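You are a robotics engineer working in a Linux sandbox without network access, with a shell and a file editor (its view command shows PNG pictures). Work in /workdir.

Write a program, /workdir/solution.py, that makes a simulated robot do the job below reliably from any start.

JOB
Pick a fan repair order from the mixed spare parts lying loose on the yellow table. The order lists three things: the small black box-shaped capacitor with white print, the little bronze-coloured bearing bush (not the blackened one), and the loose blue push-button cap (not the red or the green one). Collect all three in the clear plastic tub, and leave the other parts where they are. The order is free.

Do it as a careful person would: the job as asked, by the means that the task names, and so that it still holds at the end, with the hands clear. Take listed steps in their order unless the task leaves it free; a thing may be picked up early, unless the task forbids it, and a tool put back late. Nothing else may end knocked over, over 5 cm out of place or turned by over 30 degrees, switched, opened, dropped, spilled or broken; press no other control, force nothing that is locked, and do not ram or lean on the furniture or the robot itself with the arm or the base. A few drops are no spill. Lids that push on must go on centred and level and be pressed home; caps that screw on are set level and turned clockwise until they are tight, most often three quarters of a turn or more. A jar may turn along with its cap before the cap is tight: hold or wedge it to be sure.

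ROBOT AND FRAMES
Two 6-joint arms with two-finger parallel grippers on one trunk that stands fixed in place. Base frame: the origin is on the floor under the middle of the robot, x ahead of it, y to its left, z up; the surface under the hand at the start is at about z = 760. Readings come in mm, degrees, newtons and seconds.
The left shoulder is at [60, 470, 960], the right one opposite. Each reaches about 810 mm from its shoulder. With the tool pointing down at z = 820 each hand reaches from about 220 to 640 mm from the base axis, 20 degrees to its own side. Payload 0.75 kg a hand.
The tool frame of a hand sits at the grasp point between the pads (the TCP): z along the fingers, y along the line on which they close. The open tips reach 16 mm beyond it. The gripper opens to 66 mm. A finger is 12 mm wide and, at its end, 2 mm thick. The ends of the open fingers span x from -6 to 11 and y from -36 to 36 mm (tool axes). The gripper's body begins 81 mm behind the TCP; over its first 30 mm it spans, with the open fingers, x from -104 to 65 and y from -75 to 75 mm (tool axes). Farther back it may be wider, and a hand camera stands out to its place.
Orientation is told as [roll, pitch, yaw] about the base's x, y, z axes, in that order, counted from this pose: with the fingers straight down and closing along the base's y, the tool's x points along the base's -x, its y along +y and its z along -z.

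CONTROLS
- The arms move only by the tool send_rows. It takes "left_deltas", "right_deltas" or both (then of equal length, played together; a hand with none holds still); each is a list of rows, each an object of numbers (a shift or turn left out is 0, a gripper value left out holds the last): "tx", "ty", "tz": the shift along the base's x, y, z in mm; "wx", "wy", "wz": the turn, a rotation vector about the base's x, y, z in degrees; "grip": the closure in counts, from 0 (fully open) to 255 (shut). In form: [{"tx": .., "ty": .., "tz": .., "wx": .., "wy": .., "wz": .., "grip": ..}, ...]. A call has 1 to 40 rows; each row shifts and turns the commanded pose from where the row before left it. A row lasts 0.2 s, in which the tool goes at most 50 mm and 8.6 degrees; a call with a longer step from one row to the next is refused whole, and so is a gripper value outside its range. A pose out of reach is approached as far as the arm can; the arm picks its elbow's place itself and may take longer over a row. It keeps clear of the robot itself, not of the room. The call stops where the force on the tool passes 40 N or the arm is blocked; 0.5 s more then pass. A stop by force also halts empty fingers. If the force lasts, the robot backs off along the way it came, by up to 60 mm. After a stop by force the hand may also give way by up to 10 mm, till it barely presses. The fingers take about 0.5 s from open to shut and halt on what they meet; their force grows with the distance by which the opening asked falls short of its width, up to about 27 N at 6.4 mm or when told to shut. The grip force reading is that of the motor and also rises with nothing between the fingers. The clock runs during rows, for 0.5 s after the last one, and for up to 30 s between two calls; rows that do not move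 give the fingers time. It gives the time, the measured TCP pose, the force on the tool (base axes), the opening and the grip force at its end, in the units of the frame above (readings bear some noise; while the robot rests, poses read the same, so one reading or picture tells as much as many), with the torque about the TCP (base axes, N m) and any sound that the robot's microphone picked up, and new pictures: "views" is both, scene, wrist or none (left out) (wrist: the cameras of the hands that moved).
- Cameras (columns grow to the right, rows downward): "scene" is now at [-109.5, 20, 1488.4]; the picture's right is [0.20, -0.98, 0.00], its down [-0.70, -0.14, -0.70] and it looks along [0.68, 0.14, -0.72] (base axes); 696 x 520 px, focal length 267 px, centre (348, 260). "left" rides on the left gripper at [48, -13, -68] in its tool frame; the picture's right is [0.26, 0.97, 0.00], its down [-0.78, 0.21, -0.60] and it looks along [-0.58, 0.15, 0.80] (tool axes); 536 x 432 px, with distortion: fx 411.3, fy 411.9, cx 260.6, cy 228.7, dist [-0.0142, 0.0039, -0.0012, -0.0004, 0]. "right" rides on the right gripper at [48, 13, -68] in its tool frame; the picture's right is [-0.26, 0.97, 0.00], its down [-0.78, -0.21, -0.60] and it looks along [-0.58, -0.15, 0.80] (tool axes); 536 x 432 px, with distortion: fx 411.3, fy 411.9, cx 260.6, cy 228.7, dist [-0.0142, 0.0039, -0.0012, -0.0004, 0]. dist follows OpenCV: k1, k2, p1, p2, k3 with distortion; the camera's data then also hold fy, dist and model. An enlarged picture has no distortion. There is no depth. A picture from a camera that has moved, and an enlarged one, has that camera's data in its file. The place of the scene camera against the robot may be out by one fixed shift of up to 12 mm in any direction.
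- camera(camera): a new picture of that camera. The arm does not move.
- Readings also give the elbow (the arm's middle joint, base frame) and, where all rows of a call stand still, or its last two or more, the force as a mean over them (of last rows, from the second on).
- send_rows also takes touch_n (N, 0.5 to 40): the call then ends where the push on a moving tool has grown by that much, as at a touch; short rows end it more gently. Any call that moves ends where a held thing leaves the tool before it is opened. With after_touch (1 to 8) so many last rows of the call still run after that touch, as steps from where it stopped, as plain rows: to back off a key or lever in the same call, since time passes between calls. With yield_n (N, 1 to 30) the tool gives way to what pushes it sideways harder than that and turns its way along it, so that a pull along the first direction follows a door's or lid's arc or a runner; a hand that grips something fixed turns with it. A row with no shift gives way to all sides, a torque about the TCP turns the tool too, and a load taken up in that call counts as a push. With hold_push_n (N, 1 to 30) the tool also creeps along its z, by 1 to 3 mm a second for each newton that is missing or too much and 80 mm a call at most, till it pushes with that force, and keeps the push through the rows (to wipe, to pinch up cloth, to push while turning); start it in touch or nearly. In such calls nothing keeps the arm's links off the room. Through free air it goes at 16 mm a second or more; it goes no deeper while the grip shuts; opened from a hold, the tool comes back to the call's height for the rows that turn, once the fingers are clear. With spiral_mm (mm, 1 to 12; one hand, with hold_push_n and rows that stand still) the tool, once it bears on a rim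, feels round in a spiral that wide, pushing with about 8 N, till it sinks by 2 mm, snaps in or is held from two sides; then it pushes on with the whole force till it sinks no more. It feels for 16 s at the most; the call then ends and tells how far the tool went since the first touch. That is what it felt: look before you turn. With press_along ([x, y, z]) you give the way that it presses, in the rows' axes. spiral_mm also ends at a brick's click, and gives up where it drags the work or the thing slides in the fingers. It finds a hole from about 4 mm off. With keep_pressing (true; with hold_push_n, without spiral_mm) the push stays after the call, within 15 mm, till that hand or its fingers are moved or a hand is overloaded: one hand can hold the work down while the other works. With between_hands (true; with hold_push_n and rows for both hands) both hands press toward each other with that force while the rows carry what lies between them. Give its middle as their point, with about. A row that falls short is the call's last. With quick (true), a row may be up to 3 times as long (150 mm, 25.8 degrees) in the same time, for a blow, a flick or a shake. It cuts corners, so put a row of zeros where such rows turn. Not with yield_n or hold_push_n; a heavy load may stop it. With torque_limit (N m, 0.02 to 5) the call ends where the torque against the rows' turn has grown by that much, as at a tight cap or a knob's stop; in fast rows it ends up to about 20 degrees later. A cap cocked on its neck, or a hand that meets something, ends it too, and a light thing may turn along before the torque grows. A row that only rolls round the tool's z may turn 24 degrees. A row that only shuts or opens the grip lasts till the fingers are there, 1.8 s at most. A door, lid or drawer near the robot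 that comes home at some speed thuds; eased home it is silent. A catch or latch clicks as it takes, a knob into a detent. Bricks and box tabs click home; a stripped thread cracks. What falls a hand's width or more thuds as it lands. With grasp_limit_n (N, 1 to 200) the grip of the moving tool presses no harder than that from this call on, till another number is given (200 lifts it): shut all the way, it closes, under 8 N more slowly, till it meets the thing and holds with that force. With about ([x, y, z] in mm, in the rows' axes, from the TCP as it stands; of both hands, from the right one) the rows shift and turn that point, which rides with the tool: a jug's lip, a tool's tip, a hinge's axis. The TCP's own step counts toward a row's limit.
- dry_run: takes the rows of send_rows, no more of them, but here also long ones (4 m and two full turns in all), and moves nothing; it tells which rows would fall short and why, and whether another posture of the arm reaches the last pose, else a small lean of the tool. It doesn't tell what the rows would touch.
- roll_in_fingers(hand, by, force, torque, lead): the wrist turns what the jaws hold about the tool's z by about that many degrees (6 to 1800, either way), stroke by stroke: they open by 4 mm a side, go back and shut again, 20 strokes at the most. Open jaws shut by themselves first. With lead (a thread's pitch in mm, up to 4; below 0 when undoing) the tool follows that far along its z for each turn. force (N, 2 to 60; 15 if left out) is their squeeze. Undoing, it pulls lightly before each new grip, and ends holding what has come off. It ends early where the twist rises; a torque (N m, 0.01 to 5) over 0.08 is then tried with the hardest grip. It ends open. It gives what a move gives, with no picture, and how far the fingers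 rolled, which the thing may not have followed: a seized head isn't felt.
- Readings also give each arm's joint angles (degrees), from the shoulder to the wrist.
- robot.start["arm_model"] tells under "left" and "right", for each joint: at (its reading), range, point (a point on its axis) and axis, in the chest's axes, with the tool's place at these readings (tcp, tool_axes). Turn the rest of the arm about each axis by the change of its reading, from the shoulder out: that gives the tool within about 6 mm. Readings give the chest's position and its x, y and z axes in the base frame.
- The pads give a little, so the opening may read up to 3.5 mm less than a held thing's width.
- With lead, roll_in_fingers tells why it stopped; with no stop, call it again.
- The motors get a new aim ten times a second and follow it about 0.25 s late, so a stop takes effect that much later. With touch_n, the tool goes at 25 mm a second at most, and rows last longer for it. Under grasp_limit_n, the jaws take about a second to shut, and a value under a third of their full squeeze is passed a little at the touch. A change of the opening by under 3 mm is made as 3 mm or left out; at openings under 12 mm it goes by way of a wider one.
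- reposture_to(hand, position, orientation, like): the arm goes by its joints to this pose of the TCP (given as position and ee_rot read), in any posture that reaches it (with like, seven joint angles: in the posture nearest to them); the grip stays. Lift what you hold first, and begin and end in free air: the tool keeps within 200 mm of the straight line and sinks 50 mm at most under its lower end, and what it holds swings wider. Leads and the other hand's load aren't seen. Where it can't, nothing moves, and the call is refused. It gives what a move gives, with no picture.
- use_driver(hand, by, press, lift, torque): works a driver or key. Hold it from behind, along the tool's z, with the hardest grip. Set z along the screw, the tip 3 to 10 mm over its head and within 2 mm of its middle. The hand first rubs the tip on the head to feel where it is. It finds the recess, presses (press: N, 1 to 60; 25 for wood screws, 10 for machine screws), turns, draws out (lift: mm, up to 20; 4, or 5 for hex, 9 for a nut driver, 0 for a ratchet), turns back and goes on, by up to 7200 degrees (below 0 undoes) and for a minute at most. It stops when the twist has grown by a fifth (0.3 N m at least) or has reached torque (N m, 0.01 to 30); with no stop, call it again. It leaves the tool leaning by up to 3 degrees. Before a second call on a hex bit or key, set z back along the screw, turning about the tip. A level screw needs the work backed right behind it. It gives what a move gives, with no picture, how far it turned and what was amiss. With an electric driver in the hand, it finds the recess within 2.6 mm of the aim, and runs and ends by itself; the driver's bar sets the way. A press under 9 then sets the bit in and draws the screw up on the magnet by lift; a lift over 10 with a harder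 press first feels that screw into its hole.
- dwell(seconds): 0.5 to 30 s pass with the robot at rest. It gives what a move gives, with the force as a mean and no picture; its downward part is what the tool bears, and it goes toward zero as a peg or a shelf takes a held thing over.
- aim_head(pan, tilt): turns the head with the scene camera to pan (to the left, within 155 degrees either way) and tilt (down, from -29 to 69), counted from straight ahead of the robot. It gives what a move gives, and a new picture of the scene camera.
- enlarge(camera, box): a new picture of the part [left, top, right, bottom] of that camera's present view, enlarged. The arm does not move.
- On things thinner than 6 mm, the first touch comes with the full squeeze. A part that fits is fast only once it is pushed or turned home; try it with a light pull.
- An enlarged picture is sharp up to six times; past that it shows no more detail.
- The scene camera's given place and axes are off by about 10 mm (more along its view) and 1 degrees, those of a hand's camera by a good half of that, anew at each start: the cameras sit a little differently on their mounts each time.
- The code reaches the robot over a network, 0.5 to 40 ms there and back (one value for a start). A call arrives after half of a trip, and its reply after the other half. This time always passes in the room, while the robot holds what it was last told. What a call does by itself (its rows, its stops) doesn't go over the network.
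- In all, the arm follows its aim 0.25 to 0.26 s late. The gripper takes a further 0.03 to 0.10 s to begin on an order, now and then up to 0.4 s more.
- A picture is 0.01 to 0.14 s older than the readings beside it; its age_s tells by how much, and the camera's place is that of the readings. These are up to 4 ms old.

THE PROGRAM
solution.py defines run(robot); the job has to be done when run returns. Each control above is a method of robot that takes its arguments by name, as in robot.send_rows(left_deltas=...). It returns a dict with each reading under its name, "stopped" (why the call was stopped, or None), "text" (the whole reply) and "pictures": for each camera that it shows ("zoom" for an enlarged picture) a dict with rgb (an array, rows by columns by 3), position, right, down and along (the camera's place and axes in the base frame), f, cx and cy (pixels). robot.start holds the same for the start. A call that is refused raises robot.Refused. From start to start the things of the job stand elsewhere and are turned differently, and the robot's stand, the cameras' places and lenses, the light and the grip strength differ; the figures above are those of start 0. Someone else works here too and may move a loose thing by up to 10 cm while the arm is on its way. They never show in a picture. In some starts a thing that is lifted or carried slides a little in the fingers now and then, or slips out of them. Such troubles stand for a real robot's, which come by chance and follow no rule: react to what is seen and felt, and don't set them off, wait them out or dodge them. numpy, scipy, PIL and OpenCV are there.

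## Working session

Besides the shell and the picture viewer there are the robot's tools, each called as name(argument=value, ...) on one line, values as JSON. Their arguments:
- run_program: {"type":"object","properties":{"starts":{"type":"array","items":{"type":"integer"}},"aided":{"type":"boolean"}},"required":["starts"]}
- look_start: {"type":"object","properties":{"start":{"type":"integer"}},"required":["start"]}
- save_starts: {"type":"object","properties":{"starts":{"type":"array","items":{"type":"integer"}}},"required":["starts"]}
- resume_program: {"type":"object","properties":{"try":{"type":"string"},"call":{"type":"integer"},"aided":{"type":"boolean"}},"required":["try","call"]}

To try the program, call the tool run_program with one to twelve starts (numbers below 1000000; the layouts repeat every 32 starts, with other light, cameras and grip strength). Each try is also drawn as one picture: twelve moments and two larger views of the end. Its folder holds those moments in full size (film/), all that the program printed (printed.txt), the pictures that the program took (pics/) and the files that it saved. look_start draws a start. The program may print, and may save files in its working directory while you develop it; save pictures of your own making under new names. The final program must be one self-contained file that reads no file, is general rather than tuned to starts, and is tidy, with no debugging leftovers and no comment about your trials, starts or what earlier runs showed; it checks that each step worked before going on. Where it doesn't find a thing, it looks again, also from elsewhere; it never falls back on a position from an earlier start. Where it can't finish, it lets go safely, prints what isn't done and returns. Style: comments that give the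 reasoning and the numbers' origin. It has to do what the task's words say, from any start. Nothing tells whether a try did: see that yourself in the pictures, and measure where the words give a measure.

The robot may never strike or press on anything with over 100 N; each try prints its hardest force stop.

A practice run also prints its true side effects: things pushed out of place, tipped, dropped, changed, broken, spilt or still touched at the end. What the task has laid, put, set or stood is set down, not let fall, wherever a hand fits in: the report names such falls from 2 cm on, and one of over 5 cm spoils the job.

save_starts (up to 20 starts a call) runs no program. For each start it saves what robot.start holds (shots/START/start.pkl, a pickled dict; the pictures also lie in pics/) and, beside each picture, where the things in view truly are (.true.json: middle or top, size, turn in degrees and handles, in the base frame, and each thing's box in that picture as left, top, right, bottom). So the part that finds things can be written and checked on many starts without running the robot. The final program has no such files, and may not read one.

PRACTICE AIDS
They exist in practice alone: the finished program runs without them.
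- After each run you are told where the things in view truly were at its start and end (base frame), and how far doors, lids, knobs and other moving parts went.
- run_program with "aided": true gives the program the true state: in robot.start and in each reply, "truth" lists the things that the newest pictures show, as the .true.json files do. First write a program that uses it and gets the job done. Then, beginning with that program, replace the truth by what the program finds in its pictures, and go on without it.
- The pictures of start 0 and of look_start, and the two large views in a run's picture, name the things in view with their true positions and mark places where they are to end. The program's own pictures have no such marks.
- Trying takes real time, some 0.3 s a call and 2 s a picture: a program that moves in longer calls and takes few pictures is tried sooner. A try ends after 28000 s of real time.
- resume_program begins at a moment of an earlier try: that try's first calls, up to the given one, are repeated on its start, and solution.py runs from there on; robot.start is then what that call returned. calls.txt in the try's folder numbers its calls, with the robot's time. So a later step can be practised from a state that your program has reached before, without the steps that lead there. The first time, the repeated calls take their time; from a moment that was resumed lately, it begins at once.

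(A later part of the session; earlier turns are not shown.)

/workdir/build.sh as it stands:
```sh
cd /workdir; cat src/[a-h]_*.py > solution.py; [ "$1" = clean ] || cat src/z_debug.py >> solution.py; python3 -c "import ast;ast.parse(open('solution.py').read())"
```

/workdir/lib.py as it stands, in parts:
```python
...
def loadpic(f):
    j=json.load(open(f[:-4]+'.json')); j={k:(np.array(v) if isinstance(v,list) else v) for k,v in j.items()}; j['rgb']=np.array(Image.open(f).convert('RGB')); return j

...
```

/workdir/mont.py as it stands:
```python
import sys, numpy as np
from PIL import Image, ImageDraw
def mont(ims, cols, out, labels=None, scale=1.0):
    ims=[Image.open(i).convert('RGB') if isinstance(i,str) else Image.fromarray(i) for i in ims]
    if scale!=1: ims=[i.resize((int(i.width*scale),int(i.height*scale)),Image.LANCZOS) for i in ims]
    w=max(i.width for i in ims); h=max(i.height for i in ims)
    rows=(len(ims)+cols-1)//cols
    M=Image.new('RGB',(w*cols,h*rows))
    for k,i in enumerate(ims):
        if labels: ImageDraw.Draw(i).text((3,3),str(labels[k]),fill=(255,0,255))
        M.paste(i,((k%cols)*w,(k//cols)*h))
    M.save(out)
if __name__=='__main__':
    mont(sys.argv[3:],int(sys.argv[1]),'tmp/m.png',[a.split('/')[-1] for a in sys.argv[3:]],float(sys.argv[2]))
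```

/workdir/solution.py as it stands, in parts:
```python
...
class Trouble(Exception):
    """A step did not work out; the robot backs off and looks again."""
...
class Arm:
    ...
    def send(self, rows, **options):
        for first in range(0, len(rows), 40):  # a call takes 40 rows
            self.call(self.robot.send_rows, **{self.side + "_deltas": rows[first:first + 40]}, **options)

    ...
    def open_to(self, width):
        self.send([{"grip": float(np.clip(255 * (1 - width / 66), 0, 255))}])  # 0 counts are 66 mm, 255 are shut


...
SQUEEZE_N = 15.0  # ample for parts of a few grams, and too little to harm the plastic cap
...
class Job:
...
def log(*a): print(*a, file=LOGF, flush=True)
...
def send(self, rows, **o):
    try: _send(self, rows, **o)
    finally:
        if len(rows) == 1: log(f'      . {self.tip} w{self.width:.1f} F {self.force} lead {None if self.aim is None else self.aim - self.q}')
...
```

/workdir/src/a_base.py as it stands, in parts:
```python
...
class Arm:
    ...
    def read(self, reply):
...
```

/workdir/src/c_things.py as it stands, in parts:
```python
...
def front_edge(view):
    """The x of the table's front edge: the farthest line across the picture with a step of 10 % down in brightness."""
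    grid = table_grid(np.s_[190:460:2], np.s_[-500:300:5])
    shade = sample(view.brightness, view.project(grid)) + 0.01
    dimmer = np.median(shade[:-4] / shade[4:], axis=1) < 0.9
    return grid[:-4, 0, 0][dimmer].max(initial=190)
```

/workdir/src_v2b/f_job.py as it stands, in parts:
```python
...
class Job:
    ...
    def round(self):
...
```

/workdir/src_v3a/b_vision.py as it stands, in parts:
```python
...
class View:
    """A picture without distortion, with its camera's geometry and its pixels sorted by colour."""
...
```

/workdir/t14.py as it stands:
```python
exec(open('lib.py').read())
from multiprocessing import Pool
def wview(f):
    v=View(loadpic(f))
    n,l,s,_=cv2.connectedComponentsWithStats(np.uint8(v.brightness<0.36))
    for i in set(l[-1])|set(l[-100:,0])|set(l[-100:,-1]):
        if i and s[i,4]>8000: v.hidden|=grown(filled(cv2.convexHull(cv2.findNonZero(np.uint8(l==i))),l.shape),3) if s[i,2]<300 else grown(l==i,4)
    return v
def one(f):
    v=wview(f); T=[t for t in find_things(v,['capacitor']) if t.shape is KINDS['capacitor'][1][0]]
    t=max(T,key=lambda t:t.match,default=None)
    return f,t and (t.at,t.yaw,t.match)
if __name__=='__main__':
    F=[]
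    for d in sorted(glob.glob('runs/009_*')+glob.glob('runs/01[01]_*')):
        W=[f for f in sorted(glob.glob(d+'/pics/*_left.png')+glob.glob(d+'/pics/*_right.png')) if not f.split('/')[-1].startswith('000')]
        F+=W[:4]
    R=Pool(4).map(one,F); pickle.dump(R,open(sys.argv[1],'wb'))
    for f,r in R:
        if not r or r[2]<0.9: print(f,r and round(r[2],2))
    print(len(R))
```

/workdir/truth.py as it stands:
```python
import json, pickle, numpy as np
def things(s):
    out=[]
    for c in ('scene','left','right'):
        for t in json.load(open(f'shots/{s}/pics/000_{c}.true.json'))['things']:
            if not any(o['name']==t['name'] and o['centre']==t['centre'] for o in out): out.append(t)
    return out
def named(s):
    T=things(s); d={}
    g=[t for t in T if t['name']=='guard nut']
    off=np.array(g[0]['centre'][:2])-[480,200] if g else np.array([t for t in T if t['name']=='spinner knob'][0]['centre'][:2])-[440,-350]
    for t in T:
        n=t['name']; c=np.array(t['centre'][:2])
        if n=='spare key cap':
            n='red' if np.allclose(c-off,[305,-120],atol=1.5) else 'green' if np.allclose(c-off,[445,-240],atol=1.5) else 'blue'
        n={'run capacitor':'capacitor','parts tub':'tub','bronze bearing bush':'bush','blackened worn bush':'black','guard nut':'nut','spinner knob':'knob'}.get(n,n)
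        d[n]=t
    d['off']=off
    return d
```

```bash
cd /workdir && cat > t19.py <<'EOF'
exec(open('lib.py').read())
R=pickle.load(open('tmp/s3.pkl','rb')); E={}
for f,T in R.items():
    d=f.split('/pics')[0]
    if d not in E: E[d]=front_edge(View(loadpic(d+'/pics/001_scene.png')))
    if 'capacitor' in T and T['capacitor'][2]<0.94: print(f,E[d],T['capacitor'][0][:2],round(T['capacitor'][2],2), 'KEPT' if T['capacitor'][0][0]>E[d]-15 else '')
EOF
python3 t19.py | grep KEPT; python3 t14.py tmp/g2.pkl; python3 - <<'EOF'
import pickle,numpy as np
a=dict(pickle.load(open('/workdir/tmp/g1.pkl','rb')));b=dict(pickle.load(open('/workdir/tmp/g2.pkl','rb')))
for f in a:
    if a[f] and b[f] and (np.linalg.norm(a[f][0]-b[f][0])>1 or abs(a[f][2]-b[f][2])>.03): print(f,a[f],b[f])
EOF
```

```text
runs/010_start11/pics/006_zoom.png 282.0 [ 484.9 -140.4] 0.89 KEPT
runs/010_start28/pics/006_zoom.png 298.0 [ 542.1 -654.7] 0.7 KEPT
runs/011_start40/pics/299_zoom.png 234.0 [ 524.9 -634. ] 0.71 KEPT
runs/011_start42/pics/211_zoom.png 228.0 [504.  -53.1] 0.93 KEPT
runs/011_start52/pics/007_zoom.png 230.0 [ 632.7 -442.2] 0.72 KEPT
runs/011_start54/pics/317_zoom.png 224.0 [ 433.6 -129.4] 0.74 KEPT
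runs/009_start2/pics/038_right.png None
runs/010_start1/pics/036_right.png None
runs/010_start11/pics/034_right.png None
runs/010_start17/pics/038_right.png None
runs/010_start28/pics/029_right.png None
runs/011_start40/pics/036_right.png None
runs/011_start42/pics/032_right.png None
runs/011_start44/pics/038_right.png None
runs/011_start46/pics/036_right.png None
runs/011_start47/pics/043_right.png None
runs/011_start50/pics/031_left.png 0.77
runs/011_start51/pics/034_right.png None
runs/011_start52/pics/036_right.png None
runs/011_start55/pics/037_right.png None
runs/011_start56/pics/038_right.png None
96
runs/009_start1/pics/012_right.png (array([404.66708555, -79.98706492, 761.        ]), np.float64(110.77759144269474), np.float64(1.0160153662736786)) (array([404.66708555, -79.98706492, 761.        ]), np.float64(110.77759144269474), np.float64(1.0605500763995))
runs/009_start1/pics/015_right.png (array([405.66651632, -81.2089112 , 761.        ]), np.float64(110.3544051963275), np.float64(0.9785325201359467)) (array([405.6690148 , -81.20784565, 761.        ]), np.float64(110.35282422181024), np.float64(1.037009438648783))
runs/009_start1/pics/019_right.png (array([408.13097484, -81.68914801, 761.        ]), np.float64(116.95948023162119), np.float64(1.0003213605210022)) (array([408.13097484, -81.68914801, 761.        ]), np.float64(116.95948023162119), np.float64(1.0388771909012724))
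runs/009_start1/pics/031_right.png (array([407.66573312, -83.78367969, 761.        ]), np.float64(110.07581348562607), np.float64(0.9215383447804804)) (array([407.66573312, -83.78367969, 761.        ]), np.float64(110.07581348562607), np.float64(0.9846303144217214))
runs/009_start2/pics/012_right.png (array([ 428.24332408, -233.69872147,  761.        ]), np.float64(82.0484780480725), np.float64(1.000990099009901)) (array([ 428.24332408, -233.69872147,  761.        ]), np.float64(82.0484780480725), np.float64(1.0542974562460143))
runs/009_start2/pics/015_right.png (array([ 429.80281602, -233.45248656,  761.        ]), np.float64(82.1592185256449), np.float64(0.9784126984126984)) (array([ 429.80281602, -233.45248656,  761.        ]), np.float64(82.1592185256449), np.float64(1.0493909761537141))
runs/009_start2/pics/019_right.png (array([ 431.72663134, -232.51321673,  761.        ]), np.float64(81.73524879714196), np.float64(0.9616866430412178)) (array([ 431.72663134, -232.51321673,  761.        ]), np.float64(81.73524879714196), np.float64(1.0355810101587466))
runs/009_start4/pics/015_right.png (array([ 262.64548899, -404.28776556,  761.        ]), np.float64(23.569627563072558), np.float64(0.9726050757347778)) (array([ 262.64548899, -404.28776556,  761.        ]), np.float64(23.569627563072558), np.float64(1.0139525110317293))
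runs/009_start4/pics/037_right.png (array([ 264.71221734, -403.14666503,  761.        ]), np.float64(21.711470727609015), np.float64(0.9487434936035961)) (array([ 264.71221734, -403.14666503,  761.        ]), np.float64(21.711470727609015), np.float64(0.9847399474114942))
runs/009_start9/pics/012_right.png (array([ 517.23375323, -167.48573667,  761.        ]), np.float64(88.26246676996105), np.float64(0.9657604078164825)) (array([ 517.23375323, -167.48573667,  761.        ]), np.float64(88.26246676996105), np.float64(1.0110415735359857))
runs/009_start9/pics/015_right.png (array([ 517.30346753, -165.82932021,  761.        ]), np.float64(88.02458116576102), np.float64(0.9346176644931832)) (array([ 517.30346753, -165.82932021,  761.        ]), np.float64(88.02458116576102), np.float64(0.9826202789531421))
runs/009_start9/pics/019_right.png (array([ 517.87666451, -165.62944782,  761.        ]), np.float64(88.28756227650253), np.float64(0.9228224545482417)) (array([ 517.87666451, -165.62944782,  761.        ]), np.float64(88.28756227650253), np.float64(0.9773168578993822))
runs/009_start9/pics/031_right.png (array([ 517.71774485, -166.81080131,  761.        ]), np.float64(86.32053382410805), np.float64(0.8962299768106613)) (array([ 517.71774485, -166.81080131,  761.        ]), np.float64(86.32053382410805), np.float64(0.9569987424230232))
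runs/010_start1/pics/015_right.png (array([405.57671461, -80.56072393, 761.        ]), np.float64(110.17422626349666), np.float64(0.9806565064478312)) (array([405.57671461, -80.56072393, 761.        ]), np.float64(110.17422626349666), np.float64(1.03937575030012))
runs/010_start1/pics/019_right.png (array([406.7429113, -82.2967202, 761.       ]), np.float64(113.1282619125324), np.float64(0.97461497159974)) (array([406.7429113, -82.2967202, 761.       ]), np.float64(113.1282619125324), np.float64(1.0278412327247655))
runs/010_start13/pics/015_right.png (array([ 339.80335597, -153.98985624,  761.        ]), np.float64(146.4343374504256), np.float64(0.95596941481656)) (array([ 339.80335597, -153.98985624,  761.        ]), np.float64(146.4343374504256), np.float64(0.9882187294266875))
runs/010_start13/pics/019_right.png (array([ 340.67896423, -155.26345617,  761.        ]), np.float64(145.81499631607176), np.float64(0.8946015836055139)) (array([ 338.9067857, -154.0804267,  761.       ]), np.float64(146.08984784268128), np.float64(0.9279245486696525))
runs/010_start17/pics/018_right.png (array([ 363.73198041, -180.77922854,  761.        ]), np.float64(106.76601029860069), np.float64(0.9425657773122188)) (array([ 363.73198041, -180.77922854,  761.        ]), np.float64(106.76601029860069), np.float64(0.9731243215631186))
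runs/010_start21/pics/012_right.png (array([ 378.92903769, -171.11418466,  761.        ]), np.float64(129.99424177760537), np.float64(1.024998347981233)) (array([ 378.92903769, -171.11418466,  761.        ]), np.float64(129.99424177760537), np.float64(1.0700623700623701))
runs/010_start21/pics/015_right.png (array([ 380.3050199 , -172.05424686,  761.        ]), np.float64(129.41388192540285), np.float64(1.0092718383593648)) (array([ 380.3050199 , -172.05424686,  761.        ]), np.float64(129.41388192540285), np.float64(1.05142378559464))
runs/010_start30/pics/015_right.png (array([ 431.09175465, -145.05258006,  761.        ]), np.float64(130.13306469373134), np.float64(0.9784714091696717)) (array([ 431.09175465, -145.05258006,  761.        ]), np.float64(130.13306469373134), np.float64(1.044321385420862))
runs/010_start30/pics/018_right.png (array([ 430.23846955, -144.38272645,  761.        ]), np.float64(130.03456537299004), np.float64(0.9760060747233897)) (array([ 430.23846955, -144.38272645,  761.        ]), np.float64(130.03456537299004), np.float64(1.0443035426714604))
runs/010_start30/pics/033_right.png (array([ 429.43083934, -143.01561514,  761.        ]), np.float64(126.45500047978787), np.float64(0.9940152046869117)) (array([ 429.43083934, -143.01561514,  761.        ]), np.float64(126.45500047978787), np.float64(1.0391638497327602))
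runs/011_start40/pics/015_right.png (array([ 351.35463861, -190.20045751,  761.        ]), np.float64(83.7099339363698), np.float64(0.9836498150431566)) (array([ 351.35463861, -190.20045751,  761.        ]), np.float64(83.7099339363698), np.float64(1.030652953093346))
runs/011_start40/pics/019_right.png (array([ 348.81639813, -189.1618014 ,  761.        ]), np.float64(84.2736672478871), np.float64(0.9739733034671644)) (array([ 348.82026601, -189.16294418,  761.        ]), np.float64(84.26840201414623), np.float64(1.0196640903953966))
runs/011_start42/pics/012_right.png (array([ 416.11818035, -224.04310865,  761.        ]), np.float64(39.12558659628609), np.float64(1.0321253303133258)) (array([ 416.11818035, -224.04310865,  761.        ]), np.float64(39.12558659628609), np.float64(1.0681618569636135))
runs/011_start42/pics/015_right.png (array([ 415.82951969, -224.67283534,  761.        ]), np.float64(37.91157719881246), np.float64(1.023980393970221)) (array([ 415.82951969, -224.67283534,  761.        ]), np.float64(37.91157719881246), np.float64(1.07335476642798))
runs/011_start42/pics/019_right.png (array([ 416.27734963, -225.28227254,  761.        ]), np.float64(38.05192786936707), np.float64(1.007923424125006)) (array([ 416.27734963, -225.28227254,  761.        ]), np.float64(38.05192786936707), np.float64(1.0553020770554655))
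runs/011_start47/pics/012_right.png (array([ 344.81467708, -332.86775728,  761.        ]), np.float64(39.057580436233074), np.float64(0.9624330030859184)) (array([ 344.81467708, -332.86775728,  761.        ]), np.float64(39.057580436233074), np.float64(1.0121360474104613))
runs/011_start47/pics/016_right.png (array([ 348.92501275, -336.80442285,  761.        ]), np.float64(39.59685625715336), np.float64(1.014481525625745)) (array([ 348.92501275, -336.80442285,  761.        ]), np.float64(39.59685625715336), np.float64(1.0475634230432769))
runs/011_start51/pics/012_right.png (array([ 313.84435937, -175.58117306,  761.        ]), np.float64(3.4598806169142016), np.float64(0.9645508025274167)) (array([ 313.84435937, -175.58117306,  761.        ]), np.float64(3.4598806169142016), np.float64(1.0151995079572538))
runs/011_start51/pics/015_right.png (array([ 313.89779441, -173.6434669 ,  761.        ]), np.float64(4.345185834212033), np.float64(0.9368084227910817)) (array([ 313.89779441, -173.6434669 ,  761.        ]), np.float64(4.345185834212033), np.float64(1.0044962624121387))
runs/011_start51/pics/019_right.png (array([ 314.76294704, -172.29986156,  761.        ]), np.float64(4.233136526671032), np.float64(0.9359707170486877)) (array([ 314.76294704, -172.29986156,  761.        ]), np.float64(4.233136526671032), np.float64(0.9935893931109896))
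runs/011_start52/pics/019_right.png (array([ 310.97326458, -466.28593784,  761.        ]), np.float64(31.22355326770089), np.float64(0.9573485145923308)) (array([ 310.97326458, -466.28593784,  761.        ]), np.float64(31.22355326770089), np.float64(1.0067441779992388))
runs/011_start54/pics/012_right.png (array([ 375.93530584, -346.03299461,  761.        ]), np.float64(95.66494158861589), np.float64(1.0317005612653984)) (array([ 375.93530584, -346.03299461,  761.        ]), np.float64(95.66494158861589), np.float64(1.0758741792640099))
runs/011_start54/pics/015_right.png (array([ 376.66757437, -342.20285057,  761.        ]), np.float64(95.69329242533138), np.float64(1.0057821130171962)) (array([ 376.66757437, -342.20285057,  761.        ]), np.float64(95.69329242533138), np.float64(1.0655907109206753))
runs/011_start57/pics/016_right.png (array([ 374.36116465, -342.20793934,  761.        ]), np.float64(109.21129861157432), np.float64(0.9378351735015773)) (array([ 374.36116465, -342.20793934,  761.        ]), np.float64(109.21129861157432), np.float64(0.9757341576506955))
runs/011_start57/pics/019_right.png (array([ 374.88117934, -342.79791478,  761.        ]), np.float64(108.73493838325312), np.float64(0.9114039143165357)) (array([ 374.88117934, -342.79791478,  761.        ]), np.float64(108.73493838325312), np.float64(0.9487603572234581))
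runs/011_start57/pics/036_right.png (array([ 374.42091621, -340.77406566,  761.        ]), np.float64(126.9234913724005), np.float64(0.8595946334057447)) (array([ 373.99236359, -341.79873964,  761.        ]), np.float64(109.19585853153342), np.float64(0.9308277962919389))
```

```bash
cd /workdir && cat > fault_slip.py <<'EOF'
_carry = Job.carry; DROPPED = set()
def carry(self, plan):
    arm = self.busy
    if self.held not in DROPPED:
        DROPPED.add(self.held); k = 0.3; here = arm.tip - self.offset
        _carry(self, replace(plan, at=here + k * (plan.at - here), yaw=arm.yaw + k * (plan.yaw - arm.yaw), lean=arm.lean + k * (plan.lean - arm.lean)))
        log('FAULT drop', self.held, arm.tip)
        arm.open_to(arm.width + 5); arm.send([{"grip": 255}], grasp_limit_n=SQUEEZE_N); arm.aim = None
        raise Trouble('injected slip')
    _carry(self, plan)
Job.carry = carry
EOF
sh build.sh && awk 'length>120' src/[a-f]_*.py; python3 -m pyflakes solution.py 2>/dev/null | head; cat rep.sh ends.py
```

```text
        """Follows the identified part as the hand comes nearer. From one look to the next it seems to shift a little."""
# rep.sh RUN : short report per start
for d in /workdir/runs/$1_start*; do echo "#### $(basename $d)"; grep -E "STAT (touch|release)|TROUBLE|== (search|put_on)" $d/log.txt | sed -E 's/^ +STAT //' | cut -c1-140; done
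exec(open('lib.py').read())
# ends.py RUN... : last scene tile round the tub for each start
ims=[];names=[]
for r in sys.argv[1:]:
  for d in sorted(glob.glob(f'runs/{r}_start*')):
    V=[View(loadpic(f)) for f in sorted(glob.glob(f'{d}/pics/*zoom.png'))[-3:]]
    t=find_tub(V,np.array([450,-100,761.]),400,range(0,180,6),cell=3,least=.5); c=t.at+20*UP
    v=min(V,key=lambda v:abs(v.project(c)[0]-v.rgb.shape[1]/2))
    ims.append(cv2.resize(cv2.getRectSubPix(np.uint8(v.rgb),(210,160),tuple(v.project(c).tolist())),None,fx=1.6,fy=1.6,interpolation=cv2.INTER_CUBIC)); names.append(d[5:])
mont(ims,4,'tmp/m.png',names)
```

run_program(starts=[104,106,108,109,110,111,114,115,116,118,119,120])

```text
start 104: the program ran to its end; ended at 205 s after 219 calls; force stops 0; side effects: none; picture: runs/016_start104/film.png
truly, at the start (base frame, mm): run capacitor middle [349.0, -184.0, 767.0], turned -101.0 degrees; parts tub middle [484.0, -70.0, 780.0], turned 24.0 degrees; bronze bearing bush middle [339.0, 17.0, 765.0], turned 100.0 degrees; spare key cap middle [291.0, 88.0, 769.0], turned -57.0 degrees; spare key cap middle [305.0, -70.0, 769.0], turned -90.0 degrees; blackened worn bush middle [325.0, 230.0, 765.0], turned -90.0 degrees; spare key cap middle [445.0, -190.0, 769.0], turned -90.0 degrees; spinner knob middle [440.0, -300.0, 773.0], turned -90.0 degrees; guard nut middle [480.0, 250.0, 766.0], turned -90.0 degrees
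truly, at the end (base frame, mm): run capacitor middle [492.0, -89.0, 771.0], turned -53.0 degrees; parts tub middle [487.0, -67.0, 780.0], turned 24.0 degrees; bronze bearing bush middle [471.0, -54.0, 769.0], turned 84.0 degrees; spare key cap middle [455.0, -57.0, 773.0], turned -102.0 degrees; spinner knob middle [440.0, -300.0, 773.0], turned -90.0 degrees; blackened worn bush middle [325.0, 230.0, 765.0], turned -90.0 degrees; guard nut middle [480.0, 250.0, 766.0], turned -90.0 degrees; spare key cap middle [445.0, -190.0, 769.0], turned -90.0 degrees; socket switch middle [595.0, 422.0, 794.0], turned to -12.0 degrees (shut -12.0, open 12.0); right table drawer middle [440.0, -330.0, 658.0], slid to 0.0 (shut 0.0, open 340.0); ring clasp middle [635.0, -505.0, 764.0], turned to 50.0 degrees (shut 0.0, open 70.0); spare key cap middle [305.0, -70.0, 769.0], turned -90.0 degrees; left table drawer middle [440.0, 215.0, 658.0], slid to 0.0 (shut 0.0, open 340.0)
truly, parts that move: socket switch turns from -12 (shut) to 12 (open) degrees: -12 at the start, -12 to -12 on the way, -12 at the end; left table drawer slides from 0 (shut) to 340 (open) mm: 0 at the start, 0 to 0 on the way, 0 at the end; right table drawer slides from 0 (shut) to 340 (open) mm: 0 at the start, 0 to 0 on the way, 0 at the end; ring clasp turns from 0 (shut) to 70 (open) degrees: 50 at the start, 50 to 50 on the way, 50 at the end; motor shaft turns from 0 (shut) to 360 (open) degrees: 0 at the start, 0 to 0 on the way, 0 at the end; tilt knob turns from -180 (shut) to 90 (open) degrees: -0 at the start, -0 to -0 on the way, -0 at the end
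Looking again: the capacitor is not where it was
All three parts are in the tub.

start 106: the program ran to its end; ended at 188 s after 196 calls; force stops 0; side effects: none; picture: runs/016_start106/film.png
truly, at the start (base frame, mm): run capacitor middle [420.0, -228.0, 767.0], turned 35.0 degrees; parts tub middle [413.0, -89.0, 780.0], turned -154.0 degrees; bronze bearing bush middle [348.0, 168.0, 765.0], turned -56.0 degrees; spare key cap middle [290.0, -98.0, 769.0], turned 82.0 degrees; spare key cap middle [395.0, -290.0, 769.0], turned -90.0 degrees; spinner knob middle [390.0, -400.0, 773.0], turned -90.0 degrees; guard nut middle [430.0, 150.0, 766.0], turned -90.0 degrees; spare key cap middle [255.0, -170.0, 769.0], turned -90.0 degrees; socket switch middle [544.0, 322.0, 794.0], turned to -12.0 degrees (shut -12.0, open 12.0); microfibre towel middle [743.0, -327.0, 773.0], its own corners [[776.0, -341.0, 763.0], [552.0, -379.0, 764.0], [774.0, -258.0, 790.0], [929.0, -295.0, 774.0]], 56% lying open; motor shaft middle [813.0, -220.0, 889.0], turned to 0.0 degrees (shut 0.0, open 360.0); screwdriver middle [810.0, -327.0, 784.0], turned -92.0 degrees; ring clasp middle [585.0, -605.0, 764.0], turned to 50.0 degrees (shut 0.0, open 70.0); motor cover middle [836.0, -206.0, 859.0], turned -173.0 degrees
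truly, at the end (base frame, mm): run capacitor middle [415.0, -102.0, 771.0], turned 135.0 degrees; parts tub middle [411.0, -85.0, 780.0], turned -154.0 degrees; bronze bearing bush middle [405.0, -66.0, 769.0], turned -64.0 degrees; spare key cap middle [371.0, -67.0, 773.0], turned 51.0 degrees; spinner knob middle [390.0, -400.0, 773.0], turned -90.0 degrees; spare key cap middle [395.0, -290.0, 769.0], turned -90.0 degrees; socket switch middle [544.0, 322.0, 794.0], turned to -12.0 degrees (shut -12.0, open 12.0); spare key cap middle [255.0, -170.0, 769.0], turned -90.0 degrees; guard nut middle [430.0, 150.0, 766.0], turned -90.0 degrees; blackened worn bush middle [275.0, 130.0, 765.0], turned -90.0 degrees; ring clasp middle [585.0, -605.0, 764.0], turned to 50.0 degrees (shut 0.0, open 70.0)
truly, parts that move: socket switch turns from -12 (shut) to 12 (open) degrees: -12 at the start, -12 to -12 on the way, -12 at the end; motor shaft turns from 0 (shut) to 360 (open) degrees: 0 at the start, 0 to 0 on the way, 0 at the end; ring clasp turns from 0 (shut) to 70 (open) degrees: 50 at the start, 50 to 50 on the way, 50 at the end; tilt knob turns from -180 (shut) to 90 (open) degrees: -0 at the start, -0 to -0 on the way, -0 at the end; fan motor turns from -15 (shut) to 23 (open) degrees: 20.2 at the start, 20.2 to 20.2 on the way, 20.2 at the end; high speed button slides from 0 (shut) to 7 (open) mm: -0 at the start, -0 to -0 on the way, -0 at the end
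All three parts are in the tub.

start 108: the program ran to its end; ended at 178 s after 206 calls; force stops 0; side effects: none; picture: runs/016_start108/film.png
truly, at the start (base frame, mm): run capacitor middle [312.0, -425.0, 767.0], turned 114.0 degrees; parts tub middle [458.0, -170.0, 780.0], turned 169.0 degrees; bronze bearing bush middle [342.0, 118.0, 765.0], turned -30.0 degrees; spare key cap middle [334.0, -56.0, 769.0], turned -26.0 degrees; blackened worn bush middle [325.0, 80.0, 765.0], turned -90.0 degrees; guard nut middle [480.0, 100.0, 766.0], turned -90.0 degrees; spare key cap middle [445.0, -340.0, 769.0], turned -90.0 degrees; spinner knob middle [440.0, -450.0, 773.0], turned -90.0 degrees; spare key cap middle [305.0, -220.0, 769.0], turned -90.0 degrees; left table drawer middle [440.0, 65.0, 658.0], slid to 0.0 (shut 0.0, open 340.0); right table drawer middle [440.0, -480.0, 658.0], slid to 0.0 (shut 0.0, open 340.0); socket switch middle [595.0, 272.0, 794.0], turned to -12.0 degrees (shut -12.0, open 12.0); microfibre towel middle [793.0, -377.0, 773.0], its own corners [[826.0, -392.0, 763.0], [602.0, -429.0, 764.0], [824.0, -308.0, 790.0], [979.0, -346.0, 774.0]], 56% lying open
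truly, at the end (base frame, mm): run capacitor middle [445.0, -189.0, 771.0], turned 102.0 degrees; parts tub middle [458.0, -169.0, 780.0], turned 169.0 degrees; bronze bearing bush middle [469.0, -139.0, 769.0], turned -31.0 degrees; spare key cap middle [448.0, -146.0, 773.0], turned -51.0 degrees; spinner knob middle [440.0, -450.0, 773.0], turned -90.0 degrees; spare key cap middle [445.0, -340.0, 769.0], turned -90.0 degrees; spare key cap middle [305.0, -220.0, 769.0], turned -90.0 degrees; socket switch middle [595.0, 272.0, 794.0], turned to -12.0 degrees (shut -12.0, open 12.0); right table drawer middle [440.0, -480.0, 658.0], slid to 0.0 (shut 0.0, open 340.0); blackened worn bush middle [325.0, 80.0, 765.0], turned -90.0 degrees; guard nut middle [480.0, 100.0, 766.0], turned -90.0 degrees
truly, parts that move: left table drawer slides from 0 (shut) to 340 (open) mm: 0 at the start, 0 to 0 on the way, 0 at the end; right table drawer slides from 0 (shut) to 340 (open) mm: 0 at the start, 0 to 0 on the way, 0 at the end; socket switch turns from -12 (shut) to 12 (open) degrees: -12 at the start, -12 to -12 on the way, -12 at the end; ring clasp turns from 0 (shut) to 70 (open) degrees: 50 at the start, 50 to 50 on the way, 50 at the end; tilt knob turns from -180 (shut) to 90 (open) degrees: -0 at the start, -0 to -0 on the way, -0 at the end; motor shaft turns from 0 (shut) to 360 (open) degrees: 0 at the start, 0 to 0 on the way, 0 at the end
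All three parts are in the tub.

start 109: the program ran to its end; ended at 253 s after 267 calls; force stops 0; side effects: none; picture: runs/016_start109/film.png
truly, at the start (base frame, mm): run capacitor middle [348.0, -159.0, 767.0], turned 147.0 degrees; parts tub middle [530.0, 40.0, 780.0], turned 37.0 degrees; spare key cap middle [300.0, 10.0, 769.0], turned 148.0 degrees; blackened worn bush middle [375.0, 230.0, 765.0], turned -90.0 degrees; spare key cap middle [355.0, -70.0, 769.0], turned -90.0 degrees; guard nut middle [530.0, 250.0, 766.0], turned -90.0 degrees; left table drawer middle [490.0, 215.0, 658.0], slid to 0.0 (shut 0.0, open 340.0); spare key cap middle [495.0, -190.0, 769.0], turned -90.0 degrees; spinner knob middle [490.0, -300.0, 773.0], turned -90.0 degrees
truly, at the end (base frame, mm): run capacitor middle [514.0, 62.0, 771.0], turned -132.0 degrees; parts tub middle [533.0, 37.0, 780.0], turned 37.0 degrees; bronze bearing bush middle [586.0, 25.0, 769.0], turned -5.0 degrees; spare key cap middle [541.0, 1.0, 773.0], turned 149.0 degrees; blackened worn bush middle [375.0, 230.0, 765.0], turned -90.0 degrees; spinner knob middle [490.0, -300.0, 773.0], turned -90.0 degrees; guard nut middle [530.0, 250.0, 766.0], turned -90.0 degrees; spare key cap middle [495.0, -190.0, 769.0], turned -90.0 degrees; socket switch middle [644.0, 422.0, 794.0], turned to -12.0 degrees (shut -12.0, open 12.0); right table drawer middle [490.0, -330.0, 658.0], slid to 0.0 (shut 0.0, open 340.0); spare key cap middle [355.0, -70.0, 769.0], turned -90.0 degrees; left table drawer middle [490.0, 215.0, 658.0], slid to 0.0 (shut 0.0, open 340.0); ring clasp middle [685.0, -505.0, 764.0], turned to 50.0 degrees (shut 0.0, open 70.0)
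truly, parts that move: left table drawer slides from 0 (shut) to 340 (open) mm: 0 at the start, 0 to 0 on the way, 0 at the end; socket switch turns from -12 (shut) to 12 (open) degrees: -12 at the start, -12 to -12 on the way, -12 at the end; right table drawer slides from 0 (shut) to 340 (open) mm: 0 at the start, 0 to 0 on the way, 0 at the end; ring clasp turns from 0 (shut) to 70 (open) degrees: 50 at the start, 50 to 50 on the way, 50 at the end; motor shaft turns from 0 (shut) to 360 (open) degrees: 0 at the start, 0 to 0 on the way, 0 at the end; fan motor turns from -15 (shut) to 23 (open) degrees: 20.2 at the start, 20.2 to 20.2 on the way, 20.2 at the end
All three parts are in the tub.

start 110: the program ran to its end; ended at 174 s after 181 calls; force stops 0; side effects: none; picture: runs/016_start110/film.png
truly, at the start (base frame, mm): run capacitor middle [324.0, -175.0, 767.0], turned -151.0 degrees; parts tub middle [482.0, -18.0, 780.0], turned -73.0 degrees; bronze bearing bush middle [479.0, 105.0, 765.0], turned -65.0 degrees; spare key cap middle [299.0, 95.0, 769.0], turned 159.0 degrees; blackened worn bush middle [325.0, 180.0, 765.0], turned -90.0 degrees; spare key cap middle [305.0, -120.0, 769.0], turned -90.0 degrees; guard nut middle [480.0, 200.0, 766.0], turned -90.0 degrees; spare key cap middle [445.0, -240.0, 769.0], turned -90.0 degrees; spinner knob middle [440.0, -350.0, 773.0], turned -90.0 degrees; left table drawer middle [440.0, 165.0, 658.0], slid to 0.0 (shut 0.0, open 340.0); socket switch middle [594.0, 372.0, 794.0], turned to -12.0 degrees (shut -12.0, open 12.0)
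truly, at the end (base frame, mm): run capacitor middle [444.0, -28.0, 771.0], turned 115.0 degrees; parts tub middle [487.0, -18.0, 780.0], turned -73.0 degrees; bronze bearing bush middle [492.0, -6.0, 769.0], turned -91.0 degrees; spare key cap middle [505.0, 4.0, 773.0], turned 140.0 degrees; spinner knob middle [440.0, -350.0, 773.0], turned -90.0 degrees; spare key cap middle [445.0, -240.0, 769.0], turned -90.0 degrees; blackened worn bush middle [325.0, 180.0, 765.0], turned -90.0 degrees; socket switch middle [594.0, 372.0, 794.0], turned to -12.0 degrees (shut -12.0, open 12.0); guard nut middle [480.0, 200.0, 766.0], turned -90.0 degrees; right table drawer middle [440.0, -380.0, 658.0], slid to 0.0 (shut 0.0, open 340.0); spare key cap middle [305.0, -120.0, 769.0], turned -90.0 degrees; ring clasp middle [635.0, -555.0, 764.0], turned to 50.0 degrees (shut 0.0, open 70.0); left table drawer middle [440.0, 165.0, 658.0], slid to 0.0 (shut 0.0, open 340.0)
truly, parts that move: left table drawer slides from 0 (shut) to 340 (open) mm: 0 at the start, 0 to 0 on the way, 0 at the end; socket switch turns from -12 (shut) to 12 (open) degrees: -12 at the start, -12 to -12 on the way, -12 at the end; right table drawer slides from 0 (shut) to 340 (open) mm: 0 at the start, 0 to 0 on the way, 0 at the end; ring clasp turns from 0 (shut) to 70 (open) degrees: 50 at the start, 50 to 50 on the way, 50 at the end; tilt knob turns from -180 (shut) to 90 (open) degrees: -0 at the start, -0 to -0 on the way, -0 at the end; motor shaft turns from 0 (shut) to 360 (open) degrees: 0 at the start, 0 to 0 on the way, 0 at the end; fan motor turns from -15 (shut) to 23 (open) degrees: 20.2 at the start, 20.2 to 20.2 on the way, 20.2 at the end; high speed button slides from 0 (shut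) to 7 (open) mm: -0 at the start, -0 to -0 on the way, -0 at the end
All three parts are in the tub.

start 111: the program ran to its end; ended at 183 s after 185 calls; force stops 0; side effects: none; picture: runs/016_start111/film.png
truly, at the start (base frame, mm): run capacitor middle [352.0, -335.0, 767.0], turned -141.0 degrees; parts tub middle [457.0, -100.0, 780.0], turned 6.0 degrees; bronze bearing bush middle [424.0, 72.0, 765.0], turned 86.0 degrees; spare key cap middle [366.0, -13.0, 769.0], turned 178.0 degrees; spare key cap middle [395.0, -290.0, 769.0], turned -90.0 degrees; spinner knob middle [390.0, -400.0, 773.0], turned -90.0 degrees; blackened worn bush middle [275.0, 130.0, 765.0], turned -90.0 degrees; spare key cap middle [255.0, -170.0, 769.0], turned -90.0 degrees; guard nut middle [430.0, 150.0, 766.0], turned -90.0 degrees; microfibre towel middle [743.0, -327.0, 773.0], its own corners [[776.0, -341.0, 763.0], [552.0, -379.0, 764.0], [774.0, -258.0, 790.0], [929.0, -295.0, 774.0]], 56% lying open; ring clasp middle [585.0, -605.0, 764.0], turned to 50.0 degrees (shut 0.0, open 70.0); motor shaft middle [813.0, -220.0, 889.0], turned to 0.0 degrees (shut 0.0, open 360.0); screwdriver middle [810.0, -327.0, 784.0], turned -92.0 degrees
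truly, at the end (base frame, mm): run capacitor middle [464.0, -114.0, 771.0], turned -50.0 degrees; parts tub middle [460.0, -101.0, 780.0], turned 6.0 degrees; bronze bearing bush middle [465.0, -59.0, 769.0], turned 99.0 degrees; spare key cap middle [439.0, -78.0, 773.0], turned 86.0 degrees; spinner knob middle [390.0, -400.0, 773.0], turned -90.0 degrees; spare key cap middle [395.0, -290.0, 769.0], turned -90.0 degrees; socket switch middle [544.0, 322.0, 794.0], turned to -12.0 degrees (shut -12.0, open 12.0); spare key cap middle [255.0, -170.0, 769.0], turned -90.0 degrees; guard nut middle [430.0, 150.0, 766.0], turned -90.0 degrees; blackened worn bush middle [275.0, 130.0, 765.0], turned -90.0 degrees
truly, parts that move: ring clasp turns from 0 (shut) to 70 (open) degrees: 50 at the start, 50 to 50 on the way, 50 at the end; motor shaft turns from 0 (shut) to 360 (open) degrees: 0 at the start, 0 to 0 on the way, 0 at the end; socket switch turns from -12 (shut) to 12 (open) degrees: -12 at the start, -12 to -12 on the way, -12 at the end; tilt knob turns from -180 (shut) to 90 (open) degrees: -0 at the start, -0 to -0 on the way, -0 at the end; fan motor turns from -15 (shut) to 23 (open) degrees: 20.2 at the start, 20.2 to 20.2 on the way, 20.2 at the end; high speed button slides from 0 (shut) to 7 (open) mm: -0 at the start, -0 to -0 on the way, -0 at the end; medium speed button slides from 0 (shut) to 7 (open) mm: -0 at the start, -0 to -0 on the way, -0 at the end; low speed button slides from 0 (shut) to 7 (open) mm: -0 at the start, -0 to -0 on the way, -0 at the end
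All three parts are in the tub.

start 114: the program ran to its end; ended at 190 s after 187 calls; force stops 0; side effects: none; picture: runs/016_start114/film.png
truly, at the start (base frame, mm): run capacitor middle [256.0, -86.0, 767.0], turned -14.0 degrees; parts tub middle [467.0, 17.0, 780.0], turned 170.0 degrees; bronze bearing bush middle [453.0, 151.0, 765.0], turned 165.0 degrees; spare key cap middle [346.0, 113.0, 769.0], turned -178.0 degrees; spare key cap middle [305.0, -20.0, 769.0], turned -90.0 degrees; spare key cap middle [445.0, -140.0, 769.0], turned -90.0 degrees; blackened worn bush middle [325.0, 280.0, 765.0], turned -90.0 degrees; spinner knob middle [440.0, -250.0, 773.0], turned -90.0 degrees; guard nut middle [480.0, 300.0, 766.0], turned -90.0 degrees; left table drawer middle [440.0, 265.0, 658.0], slid to 0.0 (shut 0.0, open 340.0); right table drawer middle [440.0, -280.0, 658.0], slid to 0.0 (shut 0.0, open 340.0); socket switch middle [594.0, 472.0, 794.0], turned to -12.0 degrees (shut -12.0, open 12.0)
truly, at the end (base frame, mm): run capacitor middle [464.0, 26.0, 771.0], turned 67.0 degrees; parts tub middle [468.0, 15.0, 780.0], turned 170.0 degrees; bronze bearing bush middle [472.0, -32.0, 769.0], turned 161.0 degrees; spare key cap middle [450.0, -21.0, 773.0], turned -154.0 degrees; blackened worn bush middle [325.0, 280.0, 765.0], turned -90.0 degrees; spinner knob middle [440.0, -250.0, 773.0], turned -90.0 degrees; guard nut middle [480.0, 300.0, 766.0], turned -90.0 degrees; socket switch middle [594.0, 472.0, 794.0], turned to -12.0 degrees (shut -12.0, open 12.0); spare key cap middle [445.0, -140.0, 769.0], turned -90.0 degrees; right table drawer middle [440.0, -280.0, 658.0], slid to 0.0 (shut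 0.0, open 340.0); left table drawer middle [440.0, 265.0, 658.0], slid to 0.0 (shut 0.0, open 340.0); ring clasp middle [635.0, -455.0, 764.0], turned to 50.0 degrees (shut 0.0, open 70.0); spare key cap middle [305.0, -20.0, 769.0], turned -90.0 degrees
truly, parts that move: left table drawer slides from 0 (shut) to 340 (open) mm: 0 at the start, 0 to 0 on the way, 0 at the end; right table drawer slides from 0 (shut) to 340 (open) mm: 0 at the start, 0 to 0 on the way, 0 at the end; socket switch turns from -12 (shut) to 12 (open) degrees: -12 at the start, -12 to -12 on the way, -12 at the end; ring clasp turns from 0 (shut) to 70 (open) degrees: 50 at the start, 50 to 50 on the way, 50 at the end; fan motor turns from -15 (shut) to 23 (open) degrees: 20.2 at the start, 20.2 to 20.2 on the way, 20.2 at the end; tilt knob turns from -180 (shut) to 90 (open) degrees: -0 at the start, -0 to -0 on the way, -0 at the end
Looking again: the capacitor is not in view
All three parts are in the tub.

start 115: the program ran to its end; ended at 175 s after 189 calls; force stops 0; side effects: none; picture: runs/016_start115/film.png
truly, at the start (base frame, mm): run capacitor middle [310.0, -164.0, 767.0], turned -1.0 degrees; parts tub middle [525.0, -167.0, 780.0], turned -75.0 degrees; bronze bearing bush middle [459.0, 69.0, 765.0], turned -125.0 degrees; spare key cap middle [327.0, 57.0, 769.0], turned 49.0 degrees; spare key cap middle [355.0, -170.0, 769.0], turned -90.0 degrees; blackened worn bush middle [375.0, 130.0, 765.0], turned -90.0 degrees; spare key cap middle [495.0, -290.0, 769.0], turned -90.0 degrees; guard nut middle [530.0, 150.0, 766.0], turned -90.0 degrees; spinner knob middle [490.0, -400.0, 773.0], turned -90.0 degrees; left table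 drawer middle [490.0, 115.0, 658.0], slid to 0.0 (shut 0.0, open 340.0)
truly, at the end (base frame, mm): run capacitor middle [549.0, -158.0, 771.0], turned -31.0 degrees; parts tub middle [527.0, -165.0, 780.0], turned -75.0 degrees; bronze bearing bush middle [486.0, -174.0, 769.0], turned -171.0 degrees; spinner knob middle [490.0, -400.0, 773.0], turned -90.0 degrees; blackened worn bush middle [375.0, 130.0, 765.0], turned -90.0 degrees; socket switch middle [645.0, 322.0, 794.0], turned to -12.0 degrees (shut -12.0, open 12.0); right table drawer middle [490.0, -430.0, 658.0], slid to 0.0 (shut 0.0, open 340.0); guard nut middle [530.0, 150.0, 766.0], turned -90.0 degrees
truly, parts that move: left table drawer slides from 0 (shut) to 340 (open) mm: 0 at the start, 0 to 0 on the way, 0 at the end; socket switch turns from -12 (shut) to 12 (open) degrees: -12 at the start, -12 to -12 on the way, -12 at the end; right table drawer slides from 0 (shut) to 340 (open) mm: 0 at the start, 0 to 0 on the way, 0 at the end; motor shaft turns from 0 (shut) to 360 (open) degrees: 0 at the start, 0 to 0 on the way, 0 at the end; tilt knob turns from -180 (shut) to 90 (open) degrees: -0 at the start, -0 to -0 on the way, -0 at the end; fan motor turns from -15 (shut) to 23 (open) degrees: 20.2 at the start, 20.2 to 20.2 on the way, 20.2 at the end
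All three parts are in the tub.

start 116: the program ran to its end; ended at 236 s after 239 calls; force stops 0; side effects: none; picture: runs/016_start116/film.png
truly, at the start (base frame, mm): run capacitor middle [310.0, -459.0, 767.0], turned 30.0 degrees; parts tub middle [474.0, -173.0, 780.0], turned -117.0 degrees; bronze bearing bush middle [353.0, 121.0, 765.0], turned -65.0 degrees; spare key cap middle [329.0, 35.0, 769.0], turned 152.0 degrees; blackened worn bush middle [325.0, 80.0, 765.0], turned -90.0 degrees; guard nut middle [480.0, 100.0, 766.0], turned -90.0 degrees; left table drawer middle [440.0, 65.0, 658.0], slid to 0.0 (shut 0.0, open 340.0); spare key cap middle [305.0, -220.0, 769.0], turned -90.0 degrees; spare key cap middle [445.0, -340.0, 769.0], turned -90.0 degrees; spinner knob middle [440.0, -450.0, 773.0], turned -90.0 degrees; socket switch middle [594.0, 272.0, 794.0], turned to -12.0 degrees (shut -12.0, open 12.0)
truly, at the end (base frame, mm): run capacitor middle [460.0, -167.0, 771.0], turned 131.0 degrees; parts tub middle [477.0, -175.0, 780.0], turned -117.0 degrees; bronze bearing bush middle [495.0, -211.0, 769.0], turned -70.0 degrees; spare key cap middle [517.0, -178.0, 773.0], turned 98.0 degrees; spinner knob middle [440.0, -450.0, 773.0], turned -90.0 degrees; spare key cap middle [445.0, -340.0, 769.0], turned -90.0 degrees; spare key cap middle [305.0, -220.0, 769.0], turned -90.0 degrees; socket switch middle [594.0, 272.0, 794.0], turned to -12.0 degrees (shut -12.0, open 12.0); right table drawer middle [440.0, -480.0, 658.0], slid to 0.0 (shut 0.0, open 340.0); blackened worn bush middle [325.0, 80.0, 765.0], turned -90.0 degrees; guard nut middle [480.0, 100.0, 766.0], turned -90.0 degrees
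truly, parts that move: left table drawer slides from 0 (shut) to 340 (open) mm: 0 at the start, 0 to 0 on the way, 0 at the end; socket switch turns from -12 (shut) to 12 (open) degrees: -12 at the start, -12 to -12 on the way, -12 at the end; right table drawer slides from 0 (shut) to 340 (open) mm: 0 at the start, 0 to 0 on the way, 0 at the end; ring clasp turns from 0 (shut) to 70 (open) degrees: 50 at the start, 50 to 50 on the way, 50 at the end; motor shaft turns from 0 (shut) to 360 (open) degrees: 0 at the start, 0 to 0 on the way, 0 at the end; fan motor turns from -15 (shut) to 23 (open) degrees: 20.2 at the start, 20.2 to 20.2 on the way, 20.2 at the end; tilt knob turns from -180 (shut) to 90 (open) degrees: -0 at the start, -0 to -0 on the way, -0 at the end
Looking again: stopped in row 6 (right hand): the held thing left the tool; the commanded pose is now the measured one
Looking again: the capacitor is not where it was
All three parts are in the tub.

start 118: the program ran to its end; ended at 262 s after 274 calls; force stops 0; side effects: none; picture: runs/016_start118/film.png
truly, at the start (base frame, mm): run capacitor middle [378.0, -339.0, 767.0], turned -91.0 degrees; parts tub middle [417.0, -109.0, 780.0], turned -165.0 degrees; bronze bearing bush middle [354.0, 190.0, 765.0], turned 22.0 degrees; spare key cap middle [254.0, -127.0, 769.0], turned -12.0 degrees; blackened worn bush middle [275.0, 130.0, 765.0], turned -90.0 degrees; spare key cap middle [395.0, -290.0, 769.0], turned -90.0 degrees; guard nut middle [430.0, 150.0, 766.0], turned -90.0 degrees; spinner knob middle [390.0, -400.0, 773.0], turned -90.0 degrees; spare key cap middle [255.0, -170.0, 769.0], turned -90.0 degrees; socket switch middle [544.0, 322.0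, 794.0], turned to -12.0 degrees (shut -12.0, open 12.0)
truly, at the end (base frame, mm): run capacitor middle [411.0, -96.0, 771.0], turned 40.0 degrees; parts tub middle [419.0, -108.0, 780.0], turned -165.0 degrees; bronze bearing bush middle [417.0, -147.0, 769.0], turned 1.0 degrees; spare key cap middle [450.0, -143.0, 773.0], turned -58.0 degrees; spinner knob middle [390.0, -400.0, 773.0], turned -90.0 degrees; spare key cap middle [395.0, -290.0, 769.0], turned -90.0 degrees; socket switch middle [544.0, 322.0, 794.0], turned to -12.0 degrees (shut -12.0, open 12.0); spare key cap middle [255.0, -170.0, 769.0], turned -90.0 degrees; guard nut middle [430.0, 150.0, 766.0], turned -90.0 degrees; blackened worn bush middle [275.0, 130.0, 765.0], turned -90.0 degrees; ring clasp middle [585.0, -605.0, 764.0], turned to 50.0 degrees (shut 0.0, open 70.0)
truly, parts that move: socket switch turns from -12 (shut) to 12 (open) degrees: -12 at the start, -12 to -12 on the way, -12 at the end; ring clasp turns from 0 (shut) to 70 (open) degrees: 50 at the start, 50 to 50 on the way, 50 at the end; motor shaft turns from 0 (shut) to 360 (open) degrees: 0 at the start, 0 to 0 on the way, 0 at the end; tilt knob turns from -180 (shut) to 90 (open) degrees: -0 at the start, -0 to -0 on the way, -0 at the end; fan motor turns from -15 (shut) to 23 (open) degrees: 20.2 at the start, 20.2 to 20.2 on the way, 20.2 at the end
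Looking again: stopped in row 1 (right hand): the held thing left the tool; the commanded pose is now the measured one
All three parts are in the tub.

start 119: the program ran to its end; ended at 237 s after 243 calls; force stops 0; side effects: none; picture: runs/016_start119/film.png
truly, at the start (base frame, mm): run capacitor middle [403.0, -113.0, 767.0], turned 99.0 degrees; parts tub middle [519.0, 49.0, 780.0], turned 97.0 degrees; bronze bearing bush middle [399.0, 119.0, 765.0], turned -104.0 degrees; spare key cap middle [351.0, 138.0, 769.0], turned 167.0 degrees; spare key cap middle [355.0, -20.0, 769.0], turned -90.0 degrees; blackened worn bush middle [375.0, 280.0, 765.0], turned -90.0 degrees; spare key cap middle [495.0, -140.0, 769.0], turned -90.0 degrees; guard nut middle [530.0, 300.0, 766.0], turned -90.0 degrees; spinner knob middle [490.0, -250.0, 773.0], turned -90.0 degrees
truly, at the end (base frame, mm): run capacitor middle [502.0, 53.0, 771.0], turned -156.0 degrees; parts tub middle [521.0, 48.0, 780.0], turned 97.0 degrees; bronze bearing bush middle [560.0, 38.0, 769.0], turned -72.0 degrees; spare key cap middle [541.0, 41.0, 773.0], turned -162.0 degrees; blackened worn bush middle [375.0, 280.0, 765.0], turned -90.0 degrees; spinner knob middle [490.0, -250.0, 773.0], turned -90.0 degrees; guard nut middle [530.0, 300.0, 766.0], turned -90.0 degrees; socket switch middle [645.0, 472.0, 794.0], turned to -12.0 degrees (shut -12.0, open 12.0); spare key cap middle [495.0, -140.0, 769.0], turned -90.0 degrees; right table drawer middle [490.0, -280.0, 658.0], slid to 0.0 (shut 0.0, open 340.0); left table drawer middle [490.0, 265.0, 658.0], slid to 0.0 (shut 0.0, open 340.0); ring clasp middle [685.0, -455.0, 764.0], turned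 to 50.0 degrees (shut 0.0, open 70.0); spare key cap middle [355.0, -20.0, 769.0], turned -90.0 degrees
truly, parts that move: socket switch turns from -12 (shut) to 12 (open) degrees: -12 at the start, -12 to -12 on the way, -12 at the end; left table drawer slides from 0 (shut) to 340 (open) mm: 0 at the start, 0 to 0 on the way, 0 at the end; right table drawer slides from 0 (shut) to 340 (open) mm: 0 at the start, 0 to 0 on the way, 0 at the end; ring clasp turns from 0 (shut) to 70 (open) degrees: 50 at the start, 50 to 50 on the way, 50 at the end; motor shaft turns from 0 (shut) to 360 (open) degrees: 0 at the start, 0 to 0 on the way, 0 at the end; fan motor turns from -15 (shut) to 23 (open) degrees: 20.2 at the start, 20.2 to 20.2 on the way, 20.2 at the end; tilt knob turns from -180 (shut) to 90 (open) degrees: -0 at the start, -0 to -0 on the way, -0 at the end
All three parts are in the tub.

start 120: the program ran to its end; ended at 185 s after 205 calls; force stops 0; side effects: none; picture: runs/016_start120/film.png
truly, at the start (base frame, mm): run capacitor middle [321.0, -320.0, 767.0], turned -76.0 degrees; parts tub middle [406.0, -92.0, 780.0], turned -178.0 degrees; bronze bearing bush middle [363.0, 115.0, 765.0], turned 162.0 degrees; spare key cap middle [317.0, -39.0, 769.0], turned 109.0 degrees; blackened worn bush middle [275.0, 130.0, 765.0], turned -90.0 degrees; spare key cap middle [255.0, -170.0, 769.0], turned -90.0 degrees; guard nut middle [430.0, 150.0, 766.0], turned -90.0 degrees; spare key cap middle [395.0, -290.0, 769.0], turned -90.0 degrees; spinner knob middle [390.0, -400.0, 773.0], turned -90.0 degrees
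truly, at the end (base frame, mm): run capacitor middle [416.0, -105.0, 771.0], turned -72.0 degrees; parts tub middle [407.0, -92.0, 780.0], turned -178.0 degrees; bronze bearing bush middle [402.0, -62.0, 769.0], turned 126.0 degrees; spare key cap middle [386.0, -66.0, 773.0], turned 134.0 degrees; spinner knob middle [390.0, -400.0, 773.0], turned -90.0 degrees; spare key cap middle [395.0, -290.0, 769.0], turned -90.0 degrees; socket switch middle [545.0, 322.0, 794.0], turned to -12.0 degrees (shut -12.0, open 12.0); spare key cap middle [255.0, -170.0, 769.0], turned -90.0 degrees; guard nut middle [430.0, 150.0, 766.0], turned -90.0 degrees; blackened worn bush middle [275.0, 130.0, 765.0], turned -90.0 degrees; ring clasp middle [585.0, -605.0, 764.0], turned to 50.0 degrees (shut 0.0, open 70.0)
truly, parts that move: socket switch turns from -12 (shut) to 12 (open) degrees: -12 at the start, -12 to -12 on the way, -12 at the end; ring clasp turns from 0 (shut) to 70 (open) degrees: 50 at the start, 50 to 50 on the way, 50 at the end; tilt knob turns from -180 (shut) to 90 (open) degrees: -0 at the start, -0 to -0 on the way, -0 at the end
All three parts are in the tub.
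```

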